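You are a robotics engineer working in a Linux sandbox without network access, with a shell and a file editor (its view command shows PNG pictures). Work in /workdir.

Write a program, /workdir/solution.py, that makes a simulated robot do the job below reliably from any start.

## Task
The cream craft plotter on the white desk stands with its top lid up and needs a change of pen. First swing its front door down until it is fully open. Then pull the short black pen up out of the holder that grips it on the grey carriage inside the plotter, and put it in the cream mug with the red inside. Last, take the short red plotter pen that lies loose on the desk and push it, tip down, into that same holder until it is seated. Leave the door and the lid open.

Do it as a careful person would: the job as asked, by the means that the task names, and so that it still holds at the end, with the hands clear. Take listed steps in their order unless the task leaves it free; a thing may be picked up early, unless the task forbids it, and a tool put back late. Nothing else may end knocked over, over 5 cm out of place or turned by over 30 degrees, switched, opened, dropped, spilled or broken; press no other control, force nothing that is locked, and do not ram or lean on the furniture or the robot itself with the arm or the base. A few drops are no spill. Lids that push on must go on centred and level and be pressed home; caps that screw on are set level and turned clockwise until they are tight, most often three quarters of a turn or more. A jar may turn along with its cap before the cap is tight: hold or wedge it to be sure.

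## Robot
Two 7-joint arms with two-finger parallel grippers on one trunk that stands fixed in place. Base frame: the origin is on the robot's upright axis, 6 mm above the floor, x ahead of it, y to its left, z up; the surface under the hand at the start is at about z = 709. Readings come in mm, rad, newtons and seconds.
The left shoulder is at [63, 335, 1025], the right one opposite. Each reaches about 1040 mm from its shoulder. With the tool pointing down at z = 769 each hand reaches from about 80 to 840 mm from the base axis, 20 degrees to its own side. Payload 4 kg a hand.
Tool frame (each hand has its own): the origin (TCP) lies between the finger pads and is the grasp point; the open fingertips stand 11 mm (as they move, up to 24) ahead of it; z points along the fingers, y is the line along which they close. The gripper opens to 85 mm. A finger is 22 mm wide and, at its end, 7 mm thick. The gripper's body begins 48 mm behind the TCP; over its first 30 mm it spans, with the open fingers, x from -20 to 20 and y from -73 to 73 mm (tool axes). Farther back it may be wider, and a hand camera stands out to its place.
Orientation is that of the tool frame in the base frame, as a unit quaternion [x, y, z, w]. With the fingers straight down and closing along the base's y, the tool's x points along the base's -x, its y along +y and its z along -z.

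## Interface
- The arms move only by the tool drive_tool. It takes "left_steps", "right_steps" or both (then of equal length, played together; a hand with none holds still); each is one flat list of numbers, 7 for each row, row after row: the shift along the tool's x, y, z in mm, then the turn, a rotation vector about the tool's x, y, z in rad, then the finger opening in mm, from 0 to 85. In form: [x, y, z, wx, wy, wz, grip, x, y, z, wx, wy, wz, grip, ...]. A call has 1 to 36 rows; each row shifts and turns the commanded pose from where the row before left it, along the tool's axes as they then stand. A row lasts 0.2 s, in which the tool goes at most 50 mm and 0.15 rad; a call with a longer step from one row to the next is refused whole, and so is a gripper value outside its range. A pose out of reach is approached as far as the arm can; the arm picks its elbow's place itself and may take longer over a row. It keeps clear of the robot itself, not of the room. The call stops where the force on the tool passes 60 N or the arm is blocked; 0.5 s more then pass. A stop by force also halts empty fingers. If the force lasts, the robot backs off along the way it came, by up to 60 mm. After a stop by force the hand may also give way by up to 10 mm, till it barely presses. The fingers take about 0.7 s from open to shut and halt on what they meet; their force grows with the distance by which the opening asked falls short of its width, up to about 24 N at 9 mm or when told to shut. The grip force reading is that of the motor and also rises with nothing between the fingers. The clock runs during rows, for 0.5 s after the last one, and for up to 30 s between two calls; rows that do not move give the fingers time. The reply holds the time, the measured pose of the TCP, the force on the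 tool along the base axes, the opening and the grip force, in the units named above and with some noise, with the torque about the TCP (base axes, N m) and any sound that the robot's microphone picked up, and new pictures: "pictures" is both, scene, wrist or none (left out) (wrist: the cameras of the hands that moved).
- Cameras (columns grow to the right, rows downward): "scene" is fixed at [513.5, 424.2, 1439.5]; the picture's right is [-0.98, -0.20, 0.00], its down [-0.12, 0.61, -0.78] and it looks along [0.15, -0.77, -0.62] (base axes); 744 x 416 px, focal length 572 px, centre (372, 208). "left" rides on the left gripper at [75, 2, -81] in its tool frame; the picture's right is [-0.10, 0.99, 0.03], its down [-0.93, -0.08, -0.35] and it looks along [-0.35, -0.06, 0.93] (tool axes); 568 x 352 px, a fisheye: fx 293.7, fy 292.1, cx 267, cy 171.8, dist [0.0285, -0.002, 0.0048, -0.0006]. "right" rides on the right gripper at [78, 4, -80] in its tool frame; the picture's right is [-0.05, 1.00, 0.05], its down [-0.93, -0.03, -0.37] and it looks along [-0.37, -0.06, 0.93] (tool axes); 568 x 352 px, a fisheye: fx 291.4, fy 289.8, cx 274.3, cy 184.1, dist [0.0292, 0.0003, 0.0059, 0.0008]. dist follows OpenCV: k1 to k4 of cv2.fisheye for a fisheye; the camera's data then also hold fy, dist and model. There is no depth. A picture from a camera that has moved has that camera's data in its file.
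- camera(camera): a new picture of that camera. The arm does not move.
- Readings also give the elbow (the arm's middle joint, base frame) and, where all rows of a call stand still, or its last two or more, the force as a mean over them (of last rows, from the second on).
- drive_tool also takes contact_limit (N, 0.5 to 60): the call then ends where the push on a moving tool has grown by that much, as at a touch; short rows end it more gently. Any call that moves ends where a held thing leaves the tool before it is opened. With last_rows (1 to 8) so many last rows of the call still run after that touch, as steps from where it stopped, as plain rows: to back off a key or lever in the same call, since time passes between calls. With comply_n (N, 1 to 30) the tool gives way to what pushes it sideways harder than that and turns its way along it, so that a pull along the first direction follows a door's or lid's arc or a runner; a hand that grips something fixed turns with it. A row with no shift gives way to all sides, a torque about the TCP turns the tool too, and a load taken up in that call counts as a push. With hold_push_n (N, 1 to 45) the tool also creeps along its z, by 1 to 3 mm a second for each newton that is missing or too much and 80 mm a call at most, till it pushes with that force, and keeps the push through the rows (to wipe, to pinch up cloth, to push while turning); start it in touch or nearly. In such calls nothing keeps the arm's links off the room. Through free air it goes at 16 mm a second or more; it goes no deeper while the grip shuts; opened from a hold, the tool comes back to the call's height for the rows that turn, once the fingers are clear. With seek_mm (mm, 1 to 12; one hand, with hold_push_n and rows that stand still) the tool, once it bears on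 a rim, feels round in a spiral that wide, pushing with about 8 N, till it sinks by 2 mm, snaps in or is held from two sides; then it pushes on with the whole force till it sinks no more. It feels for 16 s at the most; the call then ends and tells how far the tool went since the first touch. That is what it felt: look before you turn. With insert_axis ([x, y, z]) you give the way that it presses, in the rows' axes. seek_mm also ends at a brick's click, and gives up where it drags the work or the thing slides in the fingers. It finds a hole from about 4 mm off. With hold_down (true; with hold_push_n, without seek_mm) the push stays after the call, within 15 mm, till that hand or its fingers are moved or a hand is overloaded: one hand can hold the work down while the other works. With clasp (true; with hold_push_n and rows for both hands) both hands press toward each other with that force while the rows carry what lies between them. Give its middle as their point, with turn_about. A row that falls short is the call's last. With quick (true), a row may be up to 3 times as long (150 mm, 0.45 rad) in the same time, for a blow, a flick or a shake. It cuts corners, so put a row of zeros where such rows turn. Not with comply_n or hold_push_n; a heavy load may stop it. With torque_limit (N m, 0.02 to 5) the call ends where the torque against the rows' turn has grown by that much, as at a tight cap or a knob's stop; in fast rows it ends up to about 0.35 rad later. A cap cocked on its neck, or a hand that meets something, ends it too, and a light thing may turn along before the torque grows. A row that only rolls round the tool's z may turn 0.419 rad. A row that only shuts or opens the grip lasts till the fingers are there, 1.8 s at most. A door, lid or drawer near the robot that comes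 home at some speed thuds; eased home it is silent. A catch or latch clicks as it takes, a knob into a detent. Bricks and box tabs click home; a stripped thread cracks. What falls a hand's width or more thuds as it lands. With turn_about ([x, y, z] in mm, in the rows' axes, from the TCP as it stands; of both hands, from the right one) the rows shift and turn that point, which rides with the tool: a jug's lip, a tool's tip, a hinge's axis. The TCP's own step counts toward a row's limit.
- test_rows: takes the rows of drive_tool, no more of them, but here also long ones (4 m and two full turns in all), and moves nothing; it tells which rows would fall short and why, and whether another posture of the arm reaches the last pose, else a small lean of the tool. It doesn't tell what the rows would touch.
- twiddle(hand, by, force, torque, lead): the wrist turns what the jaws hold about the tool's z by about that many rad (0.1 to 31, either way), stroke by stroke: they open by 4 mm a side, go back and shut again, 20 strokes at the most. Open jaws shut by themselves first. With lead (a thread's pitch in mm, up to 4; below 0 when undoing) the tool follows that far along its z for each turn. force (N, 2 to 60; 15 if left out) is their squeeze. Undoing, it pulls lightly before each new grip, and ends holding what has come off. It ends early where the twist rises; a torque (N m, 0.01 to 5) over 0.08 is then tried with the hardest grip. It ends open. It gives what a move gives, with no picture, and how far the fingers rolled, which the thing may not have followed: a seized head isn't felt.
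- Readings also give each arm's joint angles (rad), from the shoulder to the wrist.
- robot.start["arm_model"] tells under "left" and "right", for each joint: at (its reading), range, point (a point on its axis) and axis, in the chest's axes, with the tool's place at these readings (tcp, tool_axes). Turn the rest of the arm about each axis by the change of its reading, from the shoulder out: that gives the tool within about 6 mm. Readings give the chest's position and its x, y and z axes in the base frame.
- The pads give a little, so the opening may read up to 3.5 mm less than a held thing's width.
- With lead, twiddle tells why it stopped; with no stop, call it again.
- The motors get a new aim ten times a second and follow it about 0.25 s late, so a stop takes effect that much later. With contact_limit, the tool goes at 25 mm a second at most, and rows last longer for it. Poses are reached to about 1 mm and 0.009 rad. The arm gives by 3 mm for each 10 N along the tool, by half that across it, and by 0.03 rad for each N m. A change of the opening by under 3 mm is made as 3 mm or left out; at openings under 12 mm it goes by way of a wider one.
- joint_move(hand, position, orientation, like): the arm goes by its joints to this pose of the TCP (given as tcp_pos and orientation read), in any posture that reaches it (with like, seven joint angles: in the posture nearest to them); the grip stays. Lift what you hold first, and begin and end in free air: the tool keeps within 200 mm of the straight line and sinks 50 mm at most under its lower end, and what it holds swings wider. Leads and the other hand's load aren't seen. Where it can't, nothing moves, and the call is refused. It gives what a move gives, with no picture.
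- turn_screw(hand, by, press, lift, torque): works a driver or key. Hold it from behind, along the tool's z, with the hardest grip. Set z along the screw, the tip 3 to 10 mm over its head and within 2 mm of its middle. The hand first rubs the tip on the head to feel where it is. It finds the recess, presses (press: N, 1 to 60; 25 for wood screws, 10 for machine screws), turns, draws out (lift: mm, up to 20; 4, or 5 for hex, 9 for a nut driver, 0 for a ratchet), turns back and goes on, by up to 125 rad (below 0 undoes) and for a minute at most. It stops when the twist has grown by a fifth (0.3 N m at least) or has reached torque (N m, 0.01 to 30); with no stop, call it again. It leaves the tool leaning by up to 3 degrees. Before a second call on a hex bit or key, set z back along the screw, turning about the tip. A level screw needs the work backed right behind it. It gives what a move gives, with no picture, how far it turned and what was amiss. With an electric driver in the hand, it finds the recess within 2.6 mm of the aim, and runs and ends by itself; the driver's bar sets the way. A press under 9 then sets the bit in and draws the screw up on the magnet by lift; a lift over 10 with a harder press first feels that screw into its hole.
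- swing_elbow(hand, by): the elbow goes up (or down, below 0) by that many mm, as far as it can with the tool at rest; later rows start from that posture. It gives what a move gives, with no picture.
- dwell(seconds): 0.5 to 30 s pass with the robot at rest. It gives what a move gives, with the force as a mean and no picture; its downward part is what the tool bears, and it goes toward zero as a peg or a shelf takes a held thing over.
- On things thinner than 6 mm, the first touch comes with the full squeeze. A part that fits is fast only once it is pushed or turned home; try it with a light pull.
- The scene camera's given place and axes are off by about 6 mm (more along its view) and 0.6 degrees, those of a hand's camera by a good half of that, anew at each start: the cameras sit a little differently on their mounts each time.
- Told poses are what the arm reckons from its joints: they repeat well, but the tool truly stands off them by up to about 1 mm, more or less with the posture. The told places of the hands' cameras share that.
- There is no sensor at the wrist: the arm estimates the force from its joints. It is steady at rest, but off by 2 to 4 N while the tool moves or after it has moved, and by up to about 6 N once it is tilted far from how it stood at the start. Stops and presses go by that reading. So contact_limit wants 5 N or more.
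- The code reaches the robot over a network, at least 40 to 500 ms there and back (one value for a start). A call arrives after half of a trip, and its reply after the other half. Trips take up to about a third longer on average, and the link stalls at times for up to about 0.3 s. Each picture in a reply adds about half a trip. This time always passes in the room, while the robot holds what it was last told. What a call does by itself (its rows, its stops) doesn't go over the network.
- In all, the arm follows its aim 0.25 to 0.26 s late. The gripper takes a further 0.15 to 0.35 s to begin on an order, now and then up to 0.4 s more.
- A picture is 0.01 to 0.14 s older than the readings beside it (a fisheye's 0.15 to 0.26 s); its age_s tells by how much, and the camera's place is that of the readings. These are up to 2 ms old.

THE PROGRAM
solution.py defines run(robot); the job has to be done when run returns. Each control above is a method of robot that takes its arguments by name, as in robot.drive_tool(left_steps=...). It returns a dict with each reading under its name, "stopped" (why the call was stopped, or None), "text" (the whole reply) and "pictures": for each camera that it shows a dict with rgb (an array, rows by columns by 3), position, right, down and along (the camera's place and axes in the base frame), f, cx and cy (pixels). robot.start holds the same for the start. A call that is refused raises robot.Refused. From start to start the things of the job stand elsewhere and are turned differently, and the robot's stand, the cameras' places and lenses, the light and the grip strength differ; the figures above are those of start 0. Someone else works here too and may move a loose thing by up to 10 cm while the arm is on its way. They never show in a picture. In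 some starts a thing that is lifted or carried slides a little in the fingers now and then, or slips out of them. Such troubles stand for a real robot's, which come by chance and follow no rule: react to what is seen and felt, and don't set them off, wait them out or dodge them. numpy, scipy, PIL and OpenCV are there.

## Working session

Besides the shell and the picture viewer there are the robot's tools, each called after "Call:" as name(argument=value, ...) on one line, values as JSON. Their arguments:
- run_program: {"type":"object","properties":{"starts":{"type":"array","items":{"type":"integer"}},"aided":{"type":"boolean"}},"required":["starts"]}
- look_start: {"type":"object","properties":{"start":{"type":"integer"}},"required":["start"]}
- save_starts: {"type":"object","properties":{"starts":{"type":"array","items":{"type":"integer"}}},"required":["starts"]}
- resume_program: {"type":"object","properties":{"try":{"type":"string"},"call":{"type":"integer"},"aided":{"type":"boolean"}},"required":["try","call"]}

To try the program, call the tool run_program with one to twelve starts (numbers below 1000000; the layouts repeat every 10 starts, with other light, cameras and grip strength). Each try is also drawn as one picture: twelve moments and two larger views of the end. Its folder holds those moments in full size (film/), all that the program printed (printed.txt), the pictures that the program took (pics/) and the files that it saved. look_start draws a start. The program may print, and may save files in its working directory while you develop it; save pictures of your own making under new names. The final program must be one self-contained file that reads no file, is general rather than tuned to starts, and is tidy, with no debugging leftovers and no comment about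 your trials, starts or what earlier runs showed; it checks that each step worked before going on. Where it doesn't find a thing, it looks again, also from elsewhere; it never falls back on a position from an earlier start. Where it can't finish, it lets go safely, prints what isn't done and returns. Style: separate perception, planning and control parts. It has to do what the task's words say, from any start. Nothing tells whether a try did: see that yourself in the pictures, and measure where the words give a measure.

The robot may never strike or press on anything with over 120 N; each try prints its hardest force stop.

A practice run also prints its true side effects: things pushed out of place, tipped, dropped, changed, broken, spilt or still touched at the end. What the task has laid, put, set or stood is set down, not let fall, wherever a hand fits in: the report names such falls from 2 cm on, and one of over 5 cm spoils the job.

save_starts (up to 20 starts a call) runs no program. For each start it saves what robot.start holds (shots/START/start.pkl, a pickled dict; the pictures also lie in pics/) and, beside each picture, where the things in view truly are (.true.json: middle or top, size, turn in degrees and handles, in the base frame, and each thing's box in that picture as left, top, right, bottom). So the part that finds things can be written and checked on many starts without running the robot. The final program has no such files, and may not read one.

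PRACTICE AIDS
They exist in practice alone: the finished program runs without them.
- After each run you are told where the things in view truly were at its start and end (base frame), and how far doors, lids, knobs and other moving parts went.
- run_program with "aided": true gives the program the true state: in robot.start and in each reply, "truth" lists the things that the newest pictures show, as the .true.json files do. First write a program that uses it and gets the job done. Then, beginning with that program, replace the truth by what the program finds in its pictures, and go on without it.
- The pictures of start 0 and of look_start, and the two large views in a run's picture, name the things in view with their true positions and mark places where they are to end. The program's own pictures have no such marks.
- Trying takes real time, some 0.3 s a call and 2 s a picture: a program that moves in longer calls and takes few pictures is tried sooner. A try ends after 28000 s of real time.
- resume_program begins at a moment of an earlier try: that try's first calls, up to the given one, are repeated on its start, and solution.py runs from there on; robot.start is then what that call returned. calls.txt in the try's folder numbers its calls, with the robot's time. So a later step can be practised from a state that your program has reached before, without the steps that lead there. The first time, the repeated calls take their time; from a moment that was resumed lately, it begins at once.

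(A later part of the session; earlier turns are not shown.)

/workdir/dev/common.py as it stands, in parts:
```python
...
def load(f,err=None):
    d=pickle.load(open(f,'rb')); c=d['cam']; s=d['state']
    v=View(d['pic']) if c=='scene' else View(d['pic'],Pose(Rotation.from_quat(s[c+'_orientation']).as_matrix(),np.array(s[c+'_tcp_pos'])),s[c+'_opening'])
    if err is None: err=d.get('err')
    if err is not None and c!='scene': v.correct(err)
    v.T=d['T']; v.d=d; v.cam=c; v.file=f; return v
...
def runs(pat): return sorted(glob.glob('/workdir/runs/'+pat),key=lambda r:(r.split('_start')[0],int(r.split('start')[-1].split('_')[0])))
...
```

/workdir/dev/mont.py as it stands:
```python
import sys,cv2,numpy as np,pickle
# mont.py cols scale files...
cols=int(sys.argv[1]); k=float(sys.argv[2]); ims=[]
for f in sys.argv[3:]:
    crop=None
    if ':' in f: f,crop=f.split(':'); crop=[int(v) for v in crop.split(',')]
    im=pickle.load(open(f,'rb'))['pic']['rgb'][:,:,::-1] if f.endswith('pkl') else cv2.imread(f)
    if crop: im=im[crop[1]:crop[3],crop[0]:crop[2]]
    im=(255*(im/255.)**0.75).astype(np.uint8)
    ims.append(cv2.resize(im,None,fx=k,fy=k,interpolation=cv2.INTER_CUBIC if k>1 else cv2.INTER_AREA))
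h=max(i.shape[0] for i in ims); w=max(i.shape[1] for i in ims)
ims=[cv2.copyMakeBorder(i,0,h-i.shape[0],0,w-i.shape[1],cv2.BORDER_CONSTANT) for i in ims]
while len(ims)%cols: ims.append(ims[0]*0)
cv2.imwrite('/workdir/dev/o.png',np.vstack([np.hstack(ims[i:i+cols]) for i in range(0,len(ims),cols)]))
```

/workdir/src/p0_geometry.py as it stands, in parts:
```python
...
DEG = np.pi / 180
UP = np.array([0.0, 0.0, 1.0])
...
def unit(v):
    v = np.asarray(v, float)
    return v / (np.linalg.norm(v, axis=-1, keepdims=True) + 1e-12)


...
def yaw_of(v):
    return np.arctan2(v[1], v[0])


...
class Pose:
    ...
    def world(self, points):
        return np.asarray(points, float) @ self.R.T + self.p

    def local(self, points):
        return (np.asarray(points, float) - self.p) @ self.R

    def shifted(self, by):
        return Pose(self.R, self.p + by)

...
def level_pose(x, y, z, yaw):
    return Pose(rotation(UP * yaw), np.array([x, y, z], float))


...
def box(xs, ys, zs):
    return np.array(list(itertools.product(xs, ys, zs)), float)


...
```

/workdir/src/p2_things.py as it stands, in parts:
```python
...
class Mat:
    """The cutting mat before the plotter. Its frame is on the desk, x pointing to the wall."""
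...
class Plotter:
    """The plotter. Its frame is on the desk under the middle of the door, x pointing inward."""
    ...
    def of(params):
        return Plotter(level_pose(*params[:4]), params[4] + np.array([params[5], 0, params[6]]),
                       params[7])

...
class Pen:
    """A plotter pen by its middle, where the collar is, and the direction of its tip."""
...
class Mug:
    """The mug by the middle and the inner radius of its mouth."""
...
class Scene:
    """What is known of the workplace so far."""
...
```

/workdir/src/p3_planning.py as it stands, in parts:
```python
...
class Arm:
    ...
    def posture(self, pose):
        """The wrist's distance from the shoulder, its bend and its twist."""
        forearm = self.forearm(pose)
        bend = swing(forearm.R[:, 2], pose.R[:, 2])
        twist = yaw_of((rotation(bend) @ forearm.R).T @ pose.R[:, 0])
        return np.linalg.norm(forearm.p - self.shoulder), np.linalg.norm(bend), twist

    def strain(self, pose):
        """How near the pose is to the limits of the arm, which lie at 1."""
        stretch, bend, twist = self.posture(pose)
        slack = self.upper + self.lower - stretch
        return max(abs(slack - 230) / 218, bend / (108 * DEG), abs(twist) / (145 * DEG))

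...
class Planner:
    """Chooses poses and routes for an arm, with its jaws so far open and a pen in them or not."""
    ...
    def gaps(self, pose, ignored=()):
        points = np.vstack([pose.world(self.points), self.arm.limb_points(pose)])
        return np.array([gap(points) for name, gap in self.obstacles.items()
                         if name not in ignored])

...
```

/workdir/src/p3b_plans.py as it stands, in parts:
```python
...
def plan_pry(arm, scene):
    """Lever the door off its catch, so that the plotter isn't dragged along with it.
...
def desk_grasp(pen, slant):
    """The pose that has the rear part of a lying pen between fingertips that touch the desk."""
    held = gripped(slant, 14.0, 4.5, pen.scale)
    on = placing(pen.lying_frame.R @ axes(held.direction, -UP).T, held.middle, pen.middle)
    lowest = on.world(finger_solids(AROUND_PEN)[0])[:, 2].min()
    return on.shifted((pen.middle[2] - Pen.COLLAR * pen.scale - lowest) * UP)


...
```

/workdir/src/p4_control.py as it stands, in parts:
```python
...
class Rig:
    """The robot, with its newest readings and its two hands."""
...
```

Call:
run_program(starts=[2,3,8], aided=true)

```text
start 2: the program ran to its end; ended at 353 s after 240 calls; force stops 0; side effects: none; picture: runs/016_start2/film.png
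truly, at the start (base frame, mm): plotter front door middle [822.0, 279.0, 797.0], turned to 0.0 degrees (shut 0.0, open 88.0); plotter pen middle [956.0, 220.0, 799.0], turned -49.0 degrees; heart mug middle [843.0, -91.0, 781.0], turned 43.0 degrees; plotter pen middle [821.0, -276.0, 736.0], turned 41.0 degrees; pen holder top [956.0, 220.0, 757.0], turned -49.0 degrees; padded floral pouch middle [332.0, 627.0, 758.0]; spiral coloring book middle [333.0, 626.0, 738.0], turned -57.0 degrees; stiff dust cover middle [571.0, 670.0, 881.0], turned -49.0 degrees; drawing pad middle [333.0, 623.0, 730.0], turned -56.0 degrees; charging cable plug middle [503.0, 623.0, 731.0], turned 41.0 degrees; tablet cover middle [469.0, 445.0, 739.0], turned to -0.0 degrees (shut 0.0, open 150.0); tablet middle [469.0, 445.0, 732.0], turned -53.0 degrees
truly, at the end (base frame, mm): plotter front door middle [784.0, 246.0, 749.0], turned to 88.0 degrees (shut 0.0, open 88.0); heart mug middle [843.0, -91.0, 781.0], turned 43.0 degrees; plotter pen middle [821.0, -276.0, 736.0], turned 41.0 degrees; pen holder top [956.0, 220.0, 757.0], turned -49.0 degrees; stiff dust cover middle [571.0, 670.0, 881.0], turned -49.0 degrees; tablet cover middle [469.0, 445.0, 739.0], turned to -0.0 degrees (shut 0.0, open 150.0); padded floral pouch middle [332.0, 627.0, 758.0]; tablet middle [469.0, 445.0, 732.0], turned -53.0 degrees; spiral coloring book middle [333.0, 626.0, 738.0], turned -57.0 degrees; drawing pad middle [333.0, 623.0, 730.0], turned -56.0 degrees
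truly, parts that move: plotter front door turns from 0 (shut) to 88 (open) degrees: 0 at the start, 0 to 88 on the way, 88 at the end; tablet cover turns from 0 (shut) to 150 (open) degrees: -0 at the start, -0 to -0 on the way, -0 at the end; plotter power key slides from 0 (shut) to 2 (open) mm: -0 at the start, -0 to -0 on the way, -0 at the end; plotter lid turns from 0 (shut) to 92 (open) degrees: 92 at the start, 92 to 92 on the way, 92 at the end; plotter heart key slides from 0 (shut) to 2 (open) mm: -0 at the start, -0 to -0 on the way, -0 at the end; plotter pen holder slides from 0 (shut) to 9 (open) mm: -0 at the start, -0 to -0 on the way, 0 at the end; plotter slider slides from -34 (shut) to 34 (open) mm: 0 at the start, 0 to 0 on the way, 0 at the end; plotter star key slides from 0 (shut) to 2 (open) mm: -0 at the start, -0 to -0 on the way, -0 at the end
Trouble: no hand has room to pick up the red pen.
Trouble: no hand has room to pick up the red pen.
Trouble: no hand has room to pick up the red pen.
Trouble: no hand has room to pick up the red pen.
Trouble: no hand has room to pick up the red pen.
Trouble: no hand has room to pick up the red pen.
Not done: putting the red pen in the holder, seating the red pen.

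start 3: the program ran to its end; ended at 417 s after 321 calls; force stops 0; side effects: none; picture: runs/016_start3/film.png
truly, at the start (base frame, mm): plotter front door middle [796.0, 108.0, 790.0], turned to 0.0 degrees (shut 0.0, open 88.0); plotter pen middle [863.0, -20.0, 792.0], turned -88.0 degrees; heart mug middle [635.0, -191.0, 768.0], turned -132.0 degrees; plotter pen middle [445.0, -248.0, 730.0], turned 8.0 degrees; pen holder top [863.0, -20.0, 751.0], turned -88.0 degrees; headphone cord middle [501.0, -364.0, 724.0]; headphones middle [614.0, -362.0, 735.0], turned -92.0 degrees; store flyer middle [354.0, -357.0, 722.0], its own corners [[369.0, -276.0, 722.0], [277.0, -387.0, 722.0], [340.0, -439.0, 722.0], [431.0, -327.0, 722.0]], 100% lying open; birthday coupon middle [382.0, -386.0, 723.0], its own corners [[381.0, -322.0, 722.0], [326.0, -415.0, 723.0], [384.0, -449.0, 722.0], [439.0, -356.0, 722.0]], 100% lying open; receipt middle [359.0, -385.0, 723.0], its own corners [[357.0, -328.0, 723.0], [313.0, -419.0, 722.0], [362.0, -442.0, 722.0], [405.0, -351.0, 722.0]], 100% lying open; headphone jack plug middle [521.0, -458.0, 725.0], turned -108.0 degrees; glasses case flap middle [411.0, -500.0, 761.0], turned to -0.0 degrees (shut 0.0, open 140.0); candle lid middle [602.0, -545.0, 799.0], turned -150.0 degrees; glasses case middle [412.0, -493.0, 742.0], turned -94.0 degrees; mint box middle [518.0, -508.0, 728.0], turned -56.0 degrees; sea postcard middle [692.0, -404.0, 722.0], turned -80.0 degrees
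truly, at the end (base frame, mm): plotter front door middle [747.0, 106.0, 743.0], turned to 88.0 degrees (shut 0.0, open 88.0); heart mug middle [635.0, -191.0, 768.0], turned -132.0 degrees; plotter pen middle [596.0, 77.0, 732.0], turned -176.0 degrees; pen holder top [863.0, -20.0, 751.0], turned -88.0 degrees; glasses case flap middle [411.0, -500.0, 761.0], turned to -0.0 degrees (shut 0.0, open 140.0); glasses case middle [412.0, -493.0, 742.0], turned -94.0 degrees; receipt middle [359.0, -385.0, 723.0], its own corners [[357.0, -328.0, 723.0], [313.0, -419.0, 722.0], [362.0, -442.0, 722.0], [405.0, -351.0, 722.0]], 100% lying open; birthday coupon middle [382.0, -386.0, 723.0], its own corners [[381.0, -322.0, 722.0], [326.0, -415.0, 723.0], [384.0, -449.0, 722.0], [439.0, -356.0, 722.0]], 100% lying open; envelope middle [276.0, -529.0, 730.0], its own corners [[242.0, -449.0, 730.0], [216.0, -591.0, 730.0], [310.0, -608.0, 730.0], [336.0, -467.0, 730.0]], 100% lying open; store flyer middle [354.0, -357.0, 722.0], its own corners [[369.0, -276.0, 722.0], [277.0, -387.0, 722.0], [340.0, -439.0, 722.0], [431.0, -327.0, 722.0]], 100% lying open; padded mailer middle [271.0, -526.0, 726.0]; gift tag middle [380.0, -584.0, 722.0], turned -98.0 degrees; candle lid middle [602.0, -545.0, 799.0], turned -150.0 degrees; headphone cord middle [501.0, -364.0, 724.0]; headphone jack plug middle [521.0, -458.0, 725.0], turned -108.0 degrees
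truly, parts that move: plotter front door turns from 0 (shut) to 88 (open) degrees: 0 at the start, 0 to 88 on the way, 88 at the end; glasses case flap turns from 0 (shut) to 140 (open) degrees: -0 at the start, -0 to -0 on the way, -0 at the end; plotter power key slides from 0 (shut) to 2 (open) mm: -0 at the start, -0 to -0 on the way, -0 at the end; plotter lid turns from 0 (shut) to 92 (open) degrees: 92 at the start, 92 to 92 on the way, 92 at the end; plotter heart key slides from 0 (shut) to 2 (open) mm: -0 at the start, -0 to -0 on the way, -0 at the end; plotter pen holder slides from 0 (shut) to 9 (open) mm: -0 at the start, -0 to -0 on the way, -0 at the end; plotter slider slides from -34 (shut) to 34 (open) mm: 0 at the start, 0 to 0 on the way, -0 at the end; plotter star key slides from 0 (shut) to 2 (open) mm: -0 at the start, -0 to -0 on the way, -0 at the end
Trouble: no hand has room to open the door.
Trouble: no hand has room to open the door.
Trouble: no hand has room to open the door.
Trouble: the red pen has shifted in the fingers.
Trouble: a clear way for the right hand wasn't found.
Trouble: a clear way for the right hand wasn't found.
Trouble: a clear way for the right hand wasn't found.
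Trouble: a clear way for the right hand wasn't found.
Trouble: a clear way for the right hand wasn't found.
Not done: putting the red pen in the holder, seating the red pen.

start 8: the program ran to its end; ended at 325 s after 167 calls; force stops 0; side effects: none; picture: runs/016_start8/film.png
truly, at the start (base frame, mm): plotter front door middle [839.0, 161.0, 775.0], turned to 0.0 degrees (shut 0.0, open 88.0); plotter pen middle [915.0, 41.0, 777.0], turned -83.0 degrees; heart mug middle [646.0, -144.0, 757.0], turned 165.0 degrees; plotter pen middle [538.0, -282.0, 716.0], turned 7.0 degrees; pen holder top [915.0, 41.0, 736.0], turned -83.0 degrees; store flyer middle [444.0, -328.0, 709.0], its own corners [[452.0, -247.0, 708.0], [371.0, -363.0, 708.0], [436.0, -409.0, 708.0], [517.0, -293.0, 708.0]], 100% lying open; birthday coupon middle [474.0, -356.0, 711.0], its own corners [[468.0, -294.0, 709.0], [422.0, -389.0, 710.0], [481.0, -418.0, 714.0], [527.0, -323.0, 708.0]], 100% lying open; receipt middle [451.0, -354.0, 709.0], its own corners [[444.0, -299.0, 709.0], [409.0, -391.0, 709.0], [458.0, -410.0, 708.0], [493.0, -318.0, 709.0]], 100% lying open; headphone cord middle [588.0, -323.0, 710.0]; glasses case flap middle [511.0, -467.0, 752.0], turned to -0.0 degrees (shut 0.0, open 140.0); headphones middle [695.0, -315.0, 721.0], turned -87.0 degrees; grid craft mat middle [683.0, 161.0, 709.0], turned -83.0 degrees; glasses case middle [511.0, -458.0, 731.0], turned -90.0 degrees; headphone jack plug middle [615.0, -413.0, 711.0], turned -103.0 degrees; mint box middle [616.0, -462.0, 714.0], turned -51.0 degrees; candle lid middle [700.0, -493.0, 783.0], turned -145.0 degrees
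truly, at the end (base frame, mm): plotter front door middle [791.0, 155.0, 729.0], turned to 88.0 degrees (shut 0.0, open 88.0); plotter pen middle [666.0, -150.0, 725.0], turned -15.0 degrees; heart mug middle [646.0, -144.0, 757.0], turned 165.0 degrees; plotter pen middle [916.0, 42.0, 777.0], turned 20.0 degrees; pen holder top [917.0, 41.0, 736.0], turned -83.0 degrees; glasses case flap middle [511.0, -467.0, 752.0], turned to -0.0 degrees (shut 0.0, open 140.0); envelope middle [381.0, -501.0, 716.0], its own corners [[341.0, -426.0, 716.0], [326.0, -567.0, 716.0], [420.0, -577.0, 716.0], [435.0, -436.0, 716.0]], 100% lying open; padded mailer middle [374.0, -501.0, 712.0]; receipt middle [451.0, -354.0, 709.0], its own corners [[444.0, -299.0, 709.0], [409.0, -391.0, 709.0], [458.0, -410.0, 708.0], [493.0, -318.0, 709.0]], 100% lying open; glasses case middle [511.0, -458.0, 731.0], turned -90.0 degrees; birthday coupon middle [473.0, -357.0, 711.0], its own corners [[467.0, -295.0, 709.0], [420.0, -389.0, 711.0], [479.0, -419.0, 714.0], [526.0, -325.0, 708.0]], 100% lying open; store flyer middle [444.0, -328.0, 709.0], its own corners [[452.0, -247.0, 708.0], [371.0, -363.0, 708.0], [436.0, -408.0, 708.0], [517.0, -293.0, 708.0]], 100% lying open
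truly, parts that move: plotter front door turns from 0 (shut) to 88 (open) degrees: 0 at the start, 0 to 88 on the way, 88 at the end; glasses case flap turns from 0 (shut) to 140 (open) degrees: -0 at the start, -0 to -0 on the way, -0 at the end; plotter lid turns from 0 (shut) to 92 (open) degrees: 92 at the start, 92 to 92 on the way, 92 at the end; plotter power key slides from 0 (shut) to 2 (open) mm: -0 at the start, -0 to -0 on the way, -0 at the end; plotter heart key slides from 0 (shut) to 2 (open) mm: -0 at the start, -0 to -0 on the way, -0 at the end; plotter pen holder slides from 0 (shut) to 8 (open) mm: -0 at the start, -0 to 8.5 on the way, -0 at the end; plotter slider slides from -33 (shut) to 33 (open) mm: 0 at the start, 0 to 3.7 on the way, 2.5 at the end; plotter star key slides from 0 (shut) to 2 (open) mm: -0 at the start, -0 to -0 on the way, -0 at the end
The pen is changed.
```

```bash
cd /workdir && cat > dev/lg.sh <<'EOF'
#!/bin/bash
# lg.sh run from to : compact log
awk -v a=$2 -v b=$3 '/^#/{n=substr($1,2)+0} n>=a && n<=b' /workdir/runs/$1/log.txt | sed -e 's/ q=[-0-9. ]*/ /' -e 's/  */ /g' -e 's/\[ /[/g' -e 's/ \]/]/g' | cut -c1-${4:-220}
EOF
chmod +x dev/lg.sh; dev/lg.sh 016_start3 0 400 | grep -E "find_plotter|find_mug|MOVED|red_extent|held off|test|mug_stands" | head -70
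```

```text
 find_plotter [795. 106.7 724.] yaw 2.6 scale [100.9 100.8 100.5] door -0.2 [0.95] 2.8s
 find_mug Mug(mouth=array([648.7, -174.3, 816.2]), radius=np.float64(42.290961825967656)) [0.99, 0.21, 0.42, 0.27, 0.99, 0.42] 0.5s
 find_plotter [794.8 107. 723.9] yaw 2.5 scale [101. 100.8 100.6] door -0.3 [0.97] 2.1s
 find_plotter [794.9 106.6 723.7] yaw 2.5 scale [101.2 100.9 100.8] door -0.2 [0.98] 2.0s
 find_plotter [795.1 106.6 723.4] yaw 2.5 scale [101.3 101.1 101.] door -0.3 [0.97] 2.2s
 MOVED plotter front door [796.0, 108.0, 790.0] [788.0, 108.0, 789.0]
 MOVED plotter front door [788.0, 108.0, 789.0] [747.0, 106.0, 743.0]
 find_plotter [795.3 107. 723.2] yaw 2.5 scale [101.3 101. 101.] door 88.1 [0.99] 2.1s
#84 t=119 l move<pull_out<stow_black_pen p=[47. -123.2 167.5] F=[1 -2 2] o=10.8 ez=1241 !! held off [0.6 0. 0.4] tilt 0 vs 0
#85 t=122 l move<pull_out<stow_black_pen p=[-34.2 -85. 168.9] F=[1 -4 1] o=10.8 ez=1283 !! held off [0.3 0.8 0.7] tilt 0 vs 0
#87 t=124 l move<travel<stow_black_pen p=[-183.3 -247.9 194.6] F=[1 -2 1] o=10.5 ez=1316 !! held off [0.4 0.5 1.2] tilt 35 vs 35
 find_mug Mug(mouth=array([649. , -175.5, 816.2]), radius=np.float64(42.244659974859154)) [0.95] 0.0s
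#89 t=126 l move<set_in_mug<stow_black_pen p=[-159.4 -276.4 193.4] F=[1 -1 0] o=10.5 ez=1287 !! held off [0.3 0.4 0.9] tilt 35 vs 35
#90 t=131 l feel<set_in_mug<stow_black_pen p=[-159.8 -276.5 86.7] F=[1 1 2] o=10.5 ez=1245 !! held off [0.3 -0. 1.3] tilt 35 vs 35
 mug_stands True [1.0] 0.0s
 red_extent [-44.8 8.8] [] 0.0s
#134 t=190 r move<pick_up<bring p=[-369.4 -311.4 85.] F=[-1 -1 -1] o=10.5 ez=1377 !! held off [-1. 0.7 1.9] tilt 95 vs 94
#136 t=196 r move<travel<insert_red_pen p=[-19.8 -99.7 162.1] F=[-4 -1 1] o=10.5 ez=837 !! held off [-1.1 0.3 1.5] tilt 1 vs 0
#137 t=197 r move<travel<insert_red_pen p=[-19.8 -100.4 162.] F=[-2 0 -1] o=10.5 ez=838 !! held off [-1. -0.4 1.4] tilt 1 vs 0
#138 t=199 r move<insert_red_pen p=[46.7 -125.3 147.7] F=[-3 -1 0] o=10.5 ez=840 !! held off [-0.8 -0.6 1.6] tilt 0 vs 0
 red_extent [-45.2 38.8] [] 0.0s
#140 t=201 r move<insert_red_pen p=[-20.3 -101.1 162.7] F=[-3 -2 -1] o=10.5 ez=839 !! held off [-0.7 -0.1 1.9] tilt 1 vs 0
#141 t=207 r raise_elbow<travel<lay_down p=[-19.9 -100.6 162.5] F=[-4 -1 0] o=10.5 ez=1082 !! right hand out of reach, approached as far as the arm can: row 1 !! held off [-0.4 -0.4 1.5] tilt 1 vs 0
#143 t=211 r move<travel<lay_down p=[-184.2 -105. 87.8] F=[0 0 0] o=10.5 ez=1237 !! held off [-1. -0.1 0.6] tilt 95 vs 94
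#144 t=216 r feel<lay_down<clear_hand p=[-184.6 -104.7 26.6] F=[0 0 0] o=10.5 ez=1208 !! held off [-0.5 -0.2 1.4] tilt 95 vs 94
#145 t=217 r move<lay_down<clear_hand p=[-184.3 -105. 28.] F=[0 0 0] o=10.5 ez=1209 !! held off [-1.8 -0.7 0.9] tilt 95 vs 94
 find_plotter [796.3 106.1 723.] yaw 2.6 scale [101.2 101.1 101.] door 88.3 [0.99] 2.0s
 red_extent [-46. 40.] [] 0.0s
#181 t=278 r move<pick_up<bring p=[-187.7 -103.5 85.3] F=[0 0 -2] o=10.5 ez=1236 !! held off [-0.4 0.6 -0.6] tilt 93 vs 94
#183 t=280 r move<travel<lay_down p=[-199.6 -46. 88.2] F=[-1 1 0] o=10.5 ez=1230 !! held off [0.3 0.5 -0.3] tilt 94 vs 95
#184 t=285 r feel<lay_down<bring p=[-199.2 -47.2 27.4] F=[0 0 0] o=10.5 ez=1198 !! held off [-0.5 1.1 -0.1] tilt 94 vs 95
#185 t=286 r move<lay_down<bring p=[-199.1 -47.2 27.7] F=[0 0 0] o=10.5 ez=1198 !! held off [-0.5 0.9 0.2] tilt 94 vs 95
#193 test right hand would fall short: row 4, 5, 6, 7, 8 (row 4: joint 7 at its end (1 is at the shoulder); short by 8.0 mm and 0.227 rad; another posture of the arm reaches the last pose)
#194 test right hand would fall short: row 4, 5, 6, 7, 8 (row 4: joint 7 at its end (1 is at the shoulder); short by 9.0 mm and 0.262 rad; another posture of the arm reaches the last pose)
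#195 test right hand would fall short: row 4, 5, 6, 7, 8 (row 4: joint 7 at its end (1 is at the shoulder); short by 9.0 mm and 0.262 rad; another posture of the arm reaches the last pose)
#196 test right hand would fall short: row 4, 5, 6, 7, 8 (row 4: joint 7 at its end (1 is at the shoulder); short by 9.0 mm and 0.262 rad; another posture of the arm reaches the last pose)
#197 test right hand would fall short: row 5, 6, 7, 8, 9 (row 5: joint 7 at its end (1 is at the shoulder); short by 9.0 mm and 0.262 rad; another posture of the arm reaches the last pose)
#198 test right hand would fall short: row 4, 5, 6, 7, 8, 9 (row 4: joint 7 at its end (1 is at the shoulder); short by 9.0 mm and 0.262 rad; another posture of the arm reaches the last pose)
#199 test right hand would fall short: row 5, 6, 7, 8, 9 (row 5: joint 7 at its end (1 is at the shoulder); short by 9.0 mm and 0.262 rad; another posture of the arm reaches the last pose)
#200 test right hand would fall short: row 4, 5, 6, 7, 8, 9 (row 4: joint 7 at its end (1 is at the shoulder); short by 9.0 mm and 0.262 rad; another posture of the arm reaches the last pose)
 find_plotter [796.3 107. 723.] yaw 2.6 scale [101.3 101.2 100.9] door 88.2 [0.99] 2.0s
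#220 test right hand would fall short: row 4, 5, 6, 7, 8 (row 4: joint 7 at its end (1 is at the shoulder); short by 7.0 mm and 0.244 rad; another posture of the arm reaches the last pose)
#221 test right hand would fall short: row 4, 5, 6, 7, 8 (row 4: joint 7 at its end (1 is at the shoulder); short by 9.0 mm and 0.262 rad; another posture of the arm reaches the last pose)
#222 test right hand would fall short: row 4, 5, 6, 7, 8 (row 4: joint 7 at its end (1 is at the shoulder); short by 9.0 mm and 0.262 rad; another posture of the arm reaches the last pose)
#223 test right hand would fall short: row 4, 5, 6, 7, 8 (row 4: joint 7 at its end (1 is at the shoulder); short by 9.0 mm and 0.262 rad; another posture of the arm reaches the last pose)
#224 test right hand would fall short: row 5, 6, 7, 8, 9 (row 5: joint 7 at its end (1 is at the shoulder); short by 9.0 mm and 0.262 rad; another posture of the arm reaches the last pose)
#225 test right hand would fall short: row 4, 5, 6, 7, 8, 9 (row 4: joint 7 at its end (1 is at the shoulder); short by 9.0 mm and 0.262 rad; another posture of the arm reaches the last pose)
#226 test right hand would fall short: row 5, 6, 7, 8, 9 (row 5: joint 7 at its end (1 is at the shoulder); short by 9.0 mm and 0.262 rad; another posture of the arm reaches the last pose)
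#227 test right hand would fall short: row 4, 5, 6, 7, 8, 9 (row 4: joint 7 at its end (1 is at the shoulder); short by 9.0 mm and 0.262 rad; another posture of the arm reaches the last pose)
 find_plotter [796.2 106.8 722.7] yaw 2.6 scale [101.3 101.2 100.9] door 89.0 [0.99] 2.0s
#251 test right hand would fall short: row 4, 5, 6, 7, 8 (row 4: joint 7 at its end (1 is at the shoulder); short by 7.0 mm and 0.227 rad; another posture of the arm reaches the last pose)
#252 test right hand would fall short: row 4, 5, 6, 7, 8 (row 4: joint 7 at its end (1 is at the shoulder); short by 9.0 mm and 0.262 rad; another posture of the arm reaches the last pose)
#253 test right hand would fall short: row 4, 5, 6, 7, 8 (row 4: joint 7 at its end (1 is at the shoulder); short by 9.0 mm and 0.262 rad; another posture of the arm reaches the last pose)
#254 test right hand would fall short: row 4, 5, 6, 7, 8 (row 4: joint 7 at its end (1 is at the shoulder); short by 9.0 mm and 0.262 rad; another posture of the arm reaches the last pose)
#255 test right hand would fall short: row 5, 6, 7, 8, 9 (row 5: joint 7 at its end (1 is at the shoulder); short by 9.0 mm and 0.262 rad; another posture of the arm reaches the last pose)
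#256 test right hand would fall short: row 4, 5, 6, 7, 8, 9 (row 4: joint 7 at its end (1 is at the shoulder); short by 9.0 mm and 0.262 rad; another posture of the arm reaches the last pose)
#257 test right hand would fall short: row 5, 6, 7, 8, 9 (row 5: joint 7 at its end (1 is at the shoulder); short by 9.0 mm and 0.262 rad; another posture of the arm reaches the last pose)
#258 test right hand would fall short: row 4, 5, 6, 7, 8, 9 (row 4: joint 7 at its end (1 is at the shoulder); short by 9.0 mm and 0.262 rad; another posture of the arm reaches the last pose)
 find_plotter [796.4 107. 722.5] yaw 2.5 scale [101.5 101.4 101.1] door 89.0 [0.99] 2.0s
#281 test right hand would fall short: row 4, 5, 6, 7, 8 (row 4: joint 7 at its end (1 is at the shoulder); short by 7.0 mm and 0.227 rad; another posture of the arm reaches the last pose)
#282 test right hand would fall short: row 4, 5, 6, 7, 8 (row 4: joint 7 at its end (1 is at the shoulder); short by 9.0 mm and 0.262 rad; another posture of the arm reaches the last pose)
#283 test right hand would fall short: row 4, 5, 6, 7, 8 (row 4: joint 7 at its end (1 is at the shoulder); short by 9.0 mm and 0.262 rad; another posture of the arm reaches the last pose)
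#284 test right hand would fall short: row 4, 5, 6, 7, 8 (row 4: joint 7 at its end (1 is at the shoulder); short by 9.0 mm and 0.262 rad; another posture of the arm reaches the last pose)
#285 test right hand would fall short: row 5, 6, 7, 8, 9 (row 5: joint 7 at its end (1 is at the shoulder); short by 9.0 mm and 0.262 rad; another posture of the arm reaches the last pose)
#286 test right hand would fall short: row 4, 5, 6, 7, 8, 9 (row 4: joint 7 at its end (1 is at the shoulder); short by 9.0 mm and 0.262 rad; another posture of the arm reaches the last pose)
#287 test right hand would fall short: row 5, 6, 7, 8, 9 (row 5: joint 7 at its end (1 is at the shoulder); short by 9.0 mm and 0.262 rad; another posture of the arm reaches the last pose)
#288 test right hand would fall short: row 4, 5, 6, 7, 8, 9 (row 4: joint 7 at its end (1 is at the shoulder); short by 9.0 mm and 0.262 rad; another posture of the arm reaches the last pose)
 find_plotter [796.2 107. 722.4] yaw 2.6 scale [101.5 101.4 101.] door 88.6 [0.99] 2.0s
#311 test right hand would fall short: row 4, 5, 6, 7, 8 (row 4: joint 7 at its end (1 is at the shoulder); short by 8.0 mm and 0.227 rad; another posture of the arm reaches the last pose)
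#312 test right hand would fall short: row 4, 5, 6, 7, 8 (row 4: joint 7 at its end (1 is at the shoulder); short by 9.0 mm and 0.279 rad; another posture of the arm reaches the last pose)
```

```bash
cd /workdir && dev/lg.sh 016_start8 105 170 | grep -v "move<travel"
```

```text
#105 pic right calibrate
 mount_error [1.4 0.4 -7.2 -0. -0. -0.] [1.0] 0.6s
#108 pic right pickup
 find_lying_pen [538.4 -283.9 716.3] dir [3.1 99.7 7.7] s 0.980 [1.0, 0.78] 0.3s
#109 t=201 r set_jaws<pick_up<bring p=[-355.8 -429.9 149.5] F=[0 1 1] o=22.0 ez=1371 
#110 t=203 r move<pick_up<bring p=[-357.7 -430.9 59.6] F=[-1 1 1] o=22.0 ez=1329 
#111 pic right pickup
 find_lying_pen [538.2 -283.5 716.3] dir [3. 99.7 7.3] s 0.970 [1.0, 0.77] 0.2s
#112 t=209 r feel<pick_up<bring p=[-357.2 -431.3 24.7] F=[0 1 1] o=22.0 ez=1308 !! stopped in row 20 (right hand): the force on the tool changed by as much as was asked; the commanded pose now lies on the row's line, as 
#113 t=210 r move<pick_up<bring p=[-357.2 -431.3 24.8] F=[0 1 1] o=22.0 ez=1308 
#114 t=213 r set_jaws<grasp<pick_up p=[-357.3 -431.2 25.] F=[0 1 1] o=10.4 ez=1308 
#115 pic right pickup
 red_extent [-42.5 39.] [] 0.0s
#116 t=216 r move<pick_up<bring p=[-358.1 -430.7 85.5] F=[0 1 1] o=10.4 ez=1344 !! held off [-1.1 -0.6 -0.1] tilt 94 vs 94
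#119 t=224 r move<insert_red_pen p=[42.6 -125.3 145.9] F=[-1 -2 0] o=10.4 ez=850 !! held off [-0.4 -0.7 0.4] tilt 1 vs 0
#120 t=225 r move<insert_red_pen p=[43.2 -123.1 145.8] F=[-1 -2 0] o=10.4 ez=850 !! held off [-0.3 -0.5 0.1] tilt 1 vs 0
#121 pic right insertredpen
 red_extent [-43. 39.2] [] 0.0s
 MOVED plotter pen holder [915.0, 41.0, 763.0] [916.0, 41.0, 754.0]
#122 t=230 r feel<insert_red_pen p=[42.8 -124.8 99.9] F=[-2 -3 4] o=10.4 ez=821 !! held off [-1.4 -0.3 0.3] tilt 1 vs 0
#123 pic right insertredpen
 red_extent [-43.2 21.5] [] 0.0s
#124 t=233 r set_jaws<release<insert_red_pen p=[42.8 -125.2 99.6] F=[-2 -4 2] o=17.6 ez=821 
#125 t=236 r move<insert_red_pen p=[-25.9 -111.6 160.6] F=[-2 -2 2] o=17.6 ez=862 
#126 t=239 r set_jaws<inspect_holder<measure_seat p=[-25.8 -111.7 160.3] F=[-2 -2 2] o=85.2 ez=862 
#127 t=245 r raise_elbow<travel<inspect_holder p=[-25.6 -112.1 160.8] F=[0 -2 2] o=85.2 ez=1009 !! right hand out of reach, approached as far as the arm can: row 1
#130 pic right inspectholder
#134 pic right inspectholder
#138 pic right inspectholder
 find_holder [916.8 41.2 777.5] [0.72] 0.4s
 find_holder_pen [916.7 41.2 779.8] dir [-0. -0. -100.] s 0.994 [0.95] 0.1s
 collar_gap 12.75 [] 0.0s
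#139 t=262 r set_jaws<push_down<pinch_home p=[-31.6 -113.1 102.3] F=[-2 -1 1] o=22.4 ez=1089 
#142 t=268 r feel<push_down<pinch_home p=[47.8 -126.2 118.3] F=[-1 0 2] o=22.4 ez=1116 
#143 t=270 r set_jaws<grasp<push_down p=[47.9 -125.4 118.7] F=[0 0 1] o=10.4 ez=1116 
#144 t=273 r feel<push_down<pinch_home p=[48.4 -125.2 109.1] F=[-2 -3 8] o=10.4 ez=1109 !! held off [0.3 -0.7 -0.9] tilt 1 vs 0
#145 t=275 r feel<push_down<pinch_home p=[48.6 -125.2 109.2] F=[0 -2 2] o=10.4 ez=1109 !! held off [0.1 -0.6 -0.9] tilt 1 vs 0
 MOVED plotter pen holder [917.0, 42.0, 754.0] [916.0, 41.0, 763.0]
#146 t=277 r feel<push_down<pinch_home p=[47.7 -125.2 117.6] F=[-2 -1 0] o=10.4 ez=1116 !! held off [0.7 -0.7 -1.2] tilt 1 vs 0
#147 t=278 r set_jaws<release<push_down p=[47.7 -125.2 117.6] F=[-2 -1 0] o=16.8 ez=1116 
#148 t=281 r move<push_down<pinch_home p=[8.7 -118.6 162.7] F=[0 -2 1] o=16.8 ez=1185 
 plan_pinch cost 2.6 arm y -335 [] 0.0s
#149 t=283 r set_jaws<pinch_home<seat_red_pen p=[8.7 -118.7 162.3] F=[0 -1 0] o=85.2 ez=1185 
#152 t=291 r feel<pinch_home<seat_red_pen p=[57.1 -127.1 76.9] F=[0 0 1] o=85.2 ez=1075 
#153 t=298 r set_jaws<pinch_home<seat_red_pen p=[56.8 -127. 76.4] F=[-1 2 -3] o=66.8 ez=1073 
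#154 t=300 r set_jaws<pinch_home<seat_red_pen p=[56.8 -127.4 77.3] F=[0 0 1] o=85.2 ez=1074 
#155 t=302 r move<pinch_home<seat_red_pen p=[3.6 -117.7 102.9] F=[-2 0 1] o=85.2 ez=1139 
#158 pic right inspectholder
#161 pic right inspectholder
#164 pic right inspectholder
 find_holder [916.8 41.1 777.7] [0.78] 0.4s
 find_holder_pen [916.8 41.5 776.1] dir [-0. -0. -100.] s 0.994 [0.96] 0.1s
 collar_gap 3.5 [] 0.0s
```

```bash
cd /workdir && cat >> dev/common.py <<'EOF'
def state(run,n):
    """arms, scene, view of the newest picture up to call n"""
    run='/workdir/runs/'+run; st=pickle.load(open(run+'/start.pkl','rb'))
    class F: start=st
    rig=Rig(F); f=[f for f in sorted(glob.glob(run+'/v*.pkl')) if int(f.split('/')[-1][1:4])<=n][-1]
    v=load(f); m,p,H,mug=v.d['scene']
    return [h.arm for h in rig.hands],Scene(Mat(level_pose(*m[:4]),*m[4:]),Plotter.of(p),H,mug and Mug(*mug)),v
def why(arm,S,opening,pose,held=None,below=3):
    p=Planner(arm,S,opening,held); a=arm.posture(pose)
    return 'strain %.2f (%d,%d,%d)'%(arm.strain(pose),a[0],a[1]/DEG,a[2]/DEG),{k:round(float(g),1) for k,g in zip(p.obstacles,p.gaps(pose)) if g<below}
EOF
cat > dev/t.py <<'EOF'
exec(open('/workdir/dev/common.py').read())
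A,S,v=state('016_start3',38)
_b=Planner.best
def b(self,options,ignored=(),gap=0.):
    for c,poses in options:
        for p in poses: print(c,why(self.arm,self.scene,60,p))
    return _b(self,options,ignored,gap)
Planner.best=b; print(plan_pry(A[0],S) is None); Planner.best=_b
A,S,v=state('016_start2',400)
print(S.mug)
EOF
python3 dev/t.py; grep -E "find_lying" runs/016_start2/log.txt | head -3; grep -E "^#(12[0-9]|1[3-9][0-9]) t=" runs/016_start3/log.txt | grep travel | sed -e 's/F=.*o=[0-9.]*//' -e 's/!!.*//' | cut -c1-150; python3 dev/mont.py 2 2 $(ls runs/016_start3/v133*.pkl):170,170,400,352 $(ls runs/016_start3/v139*.pkl):170,170,400,352
```

```text
0 ('strain 0.78 (550,21,113)', {})
0 ('strain 0.78 (539,16,112)', {'left housing': 1.1})
0 ('strain 0.95 (520,7,138)', {'door': -2.1, 'left housing': -1.8, 'left end': -0.1})
0 ('strain 0.96 (469,9,138)', {})
0 ('strain 0.95 (482,8,137)', {})
1 ('strain 0.46 (550,21,-66)', {'left end': -4.0})
1 ('strain 0.47 (539,16,-67)', {'left housing': 1.1, 'left end': -4.0})
1 ('strain 0.29 (520,7,-41)', {'door': -1.4, 'left housing': -1.8, 'left end': -29.7})
1 ('strain 0.29 (469,9,-41)', {})
1 ('strain 0.29 (482,8,-42)', {})
True
Mug(mouth=array([ 826.21, -105.07,  838.74]), radius=np.float64(39.92126616588525))
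    find_lying_pen [ 821.6 -275.3  736.8] dir [-53.5  84.1   7.8] s 1.013 [1.0, 0.81, 0.31, 0.18] 0.5s
    find_lying_pen [ 821.1 -274.9  736.8] dir [-53.6  84.1   7.8] s 1.023 [0.99, 0.82] 0.2s
    find_lying_pen [ 821.2 -275.1  736.9] dir [-53.6  84.1   7.8] s 1.021 [0.98, 0.77] 0.2s
#120 t=168 r move<travel<calibrate p=[-209.3  -28.   234.4]  ez=1319 q=1.5 0.8 0.9 2.0 -0.2 -0.3 -0.5
#122 t=171 r raise_elbow<travel<pick_up p=[-209.   -27.7  234.7]  ez=1352 q=1.3 0.7 0.6 2.0 -0.7 -0.4 0.1
#124 t=175 r move<travel<pick_up p=[-367.8 -312.8  151.3]  ez=1403 q=0.6 0.4 0.3 1.9 -0.1 0.8 1.5
#125 t=176 r move<travel<pick_up p=[-367.8 -312.2  149.9]  ez=1403 q=0.6 0.4 0.3 1.9 -0.1 0.8 1.5
#136 t=196 r move<travel<insert_red_pen p=[-19.8 -99.7 162.1]  ez=837 q=1.3 2.0 2.0 1.2 -0.8 0.6 -1.3 
#137 t=197 r move<travel<insert_red_pen p=[ -19.8 -100.4  162. ]  ez=838 q=1.3 2.0 2.0 1.2 -0.8 0.6 -1.3 
#141 t=207 r raise_elbow<travel<lay_down p=[ -19.9 -100.6  162.5]  ez=1082 q=1.1 1.4 0.8 1.2 1.4 0.8 -2.6 
#143 t=211 r move<travel<lay_down p=[-184.2 -105.    87.8]  ez=1237 q=0.4 1.0 -0.4 1.0 0.3 1.2 -1.6 
#150 t=227 r move<travel<locate_plotter p=[-121.2   -4.1  206.7]  ez=1157 q=1.5 1.2 1.3 1.7 0.9 -0.3 -2.1
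#152 t=232 r raise_elbow<travel<locate_plotter p=[-120.9   -4.3  207. ]  ez=1270 q=1.3 0.9 0.7 1.7 -0.9 -0.3 0.1 
#154 t=236 r move<travel<locate_plotter p=[-104.3   47.   255.9]  ez=1114 q=1.4 1.3 1.6 1.0 -0.8 0.9 -0.7
#156 t=241 r raise_elbow<travel<inspect_holder p=[-105.    48.3  256.3]  ez=1241 q=1.2 1.0 0.6 0.9 0.4 0.8 -1.3
#158 t=244 r move<travel<inspect_holder p=[  -2.1 -100.8  111.4]  ez=1152 q=1.0 1.3 0.8 1.1 0.5 0.4 -1.6
#161 t=245 r move<travel<inspect_holder p=[-11.6 -89.5 107.7]  ez=1087 q=1.1 1.4 0.9 1.1 0.5 0.5 -1.8
#163 t=248 r raise_elbow<travel<inspect_holder p=[-11.3 -89.9 107.5]  ez=1139 q=1.0 1.3 0.5 1.1 1.1 0.7 -2.1
#165 t=250 r move<travel<inspect_holder p=[ -39.6 -100.6  100.8]  ez=981 q=1.3 1.7 1.3 1.4 1.4 0.1 -3.0
#167 t=253 r raise_elbow<travel<locate_pen p=[ -40.  -100.6  101. ]  ez=1140 q=1.0 1.3 0.4 1.4 2.0 0.8 -2.9
#169 t=256 r move<travel<locate_pen p=[-264.1  -99.   175.3]  ez=1394 q=0.7 0.5 0.2 2.0 2.4 -0.1 -2.4
#172 t=264 r move<travel<pick_up p=[-186.2 -103.1  150.2]  ez=1260 q=0.7 1.0 0.4 0.9 2.7 -1.3 -1.3
#183 t=280 r move<travel<lay_down p=[-199.6  -46.    88.2]  ez=1230 q=0.8 1.1 0.5 1.0 2.6 -1.2 -1.8 
#190 t=293 r move<travel<locate_pen p=[-263.2  -44.7  175.8]  ez=1374 q=1.0 0.6 0.5 1.9 2.0 -0.3 -2.1
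```

View /workdir/dev/o.png

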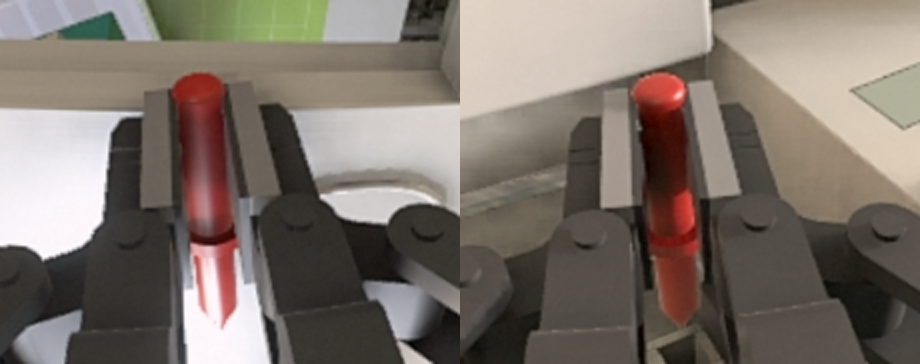

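```bash
cd /workdir
cat > dev/t.py <<'EOF'
exec(open('/workdir/dev/common.py').read())
A,S,v=state('016_start2',400)
pen=Pen(np.array([821.2,-275.1,736.9]),unit([-53.6,84.1,7.8]),1.02)
for sl in (-40,-30,-20,-10,0,140,150,160,170,180):
    on=desk_grasp(pen,sl*DEG); print(sl,[why(A[1],S,22,on.shifted(h*UP),below=0) for h in (125,35,1)])
print(A[1].upper,A[1].lower,A[1].hand)
st=pickle.load(open('runs/016_start2/start.pkl','rb')); print(np.array(st['arm_model']['right']['range']).T)
seen=set()
for r in runs('0*'):
    fs=sorted(glob.glob(r+'/v*.pkl'))
    if not fs or r.split('start')[1] in seen: continue
    T=pickle.load(open(fs[-1],'rb'))['T']
    if 'stiff dust cover' not in T or 'craft plotter' not in T: continue
    seen.add(r.split('start')[1])
    T0=pickle.load(open(fs[0],'rb'))['T']; D=T0['plotter front door']; C=T['craft plotter']; s=C['size'][0]/510
    F=level_pose(*D['centre'][:2],C['foot_top_z'][0],yaw_of(np.cross(-unit(D['axis']),UP)))
    t=T['stiff dust cover']; c=F.local(level_pose(*t['centre'],t['yaw']*DEG).world(box(*[(-a/2,a/2) for a in t['size']])))/s
    print(r[-8:],s,c.min(0),c.max(0))
EOF
python3 dev/t.py; python3 dev/mont.py 2 1.2 runs/016_start2/v001*.pkl $(ls runs/016_start2/v*locatepen.pkl | head -1)
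```

```text
-40 [('strain 0.93 (709,73,46)', {}), ('strain 0.90 (701,65,50)', {}), ('strain 0.90 (701,63,51)', {"mug's handle": -12.0})]
-30 [('strain 1.03 (728,83,47)', {}), ('strain 0.97 (717,71,51)', {}), ('strain 0.97 (716,68,52)', {})]
-20 [('strain 1.13 (752,95,49)', {}), ('strain 1.07 (738,88,51)', {}), ('strain 1.06 (736,85,52)', {})]
-10 [('strain 1.25 (777,99,56)', {}), ('strain 1.19 (764,92,57)', {}), ('strain 1.18 (761,90,57)', {})]
0 [('strain 1.38 (805,103,63)', {}), ('strain 1.32 (792,97,62)', {}), ('strain 1.31 (790,95,62)', {})]
140 [('strain 1.88 (916,121,-82)', {}), ('strain 1.87 (913,117,-88)', {}), ('strain 1.88 (914,115,-90)', {"side desk's end": -11.8})]
150 [('strain 1.77 (890,117,-92)', {}), ('strain 1.74 (883,112,-96)', {}), ('strain 1.74 (883,110,-97)', {})]
160 [('strain 1.64 (863,113,-100)', {}), ('strain 1.60 (853,107,-103)', {}), ('strain 1.59 (852,105,-105)', {})]
170 [('strain 1.51 (834,108,-109)', {}), ('strain 1.46 (822,102,-110)', {}), ('strain 1.45 (820,100,-111)', {})]
180 [('strain 1.38 (805,103,-116)', {}), ('strain 1.32 (792,97,-117)', {}), ('strain 1.31 (790,95,-117)', {})]
420.82792207742114 314.41644359034404 309.50016155084637
[[-3.05 -2.2  -3.05  0.03 -3.05 -2.04 -3.05]
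 [ 3.05  2.2   3.05  2.53  3.05  2.04  3.05]]
7_start2 1.0274509803921568 [-15.52 234.89  -0.49] [151.54 659.26 298.31]
7_start6 1.0 [-17.3  235.48   0.  ] [150.55 659.58 298.  ]
2_start1 0.9745098039215686 [-18.3  233.75  -0.51] [153.22 660.35 298.1 ]
6_start3 1.0137254901960784 [-19.14 235.6    0.  ] [147.75 659.62 297.91]
6_start8 0.9921568627450981 [-17.64 234.63   0.  ] [148.32 659.22 298.34]
```

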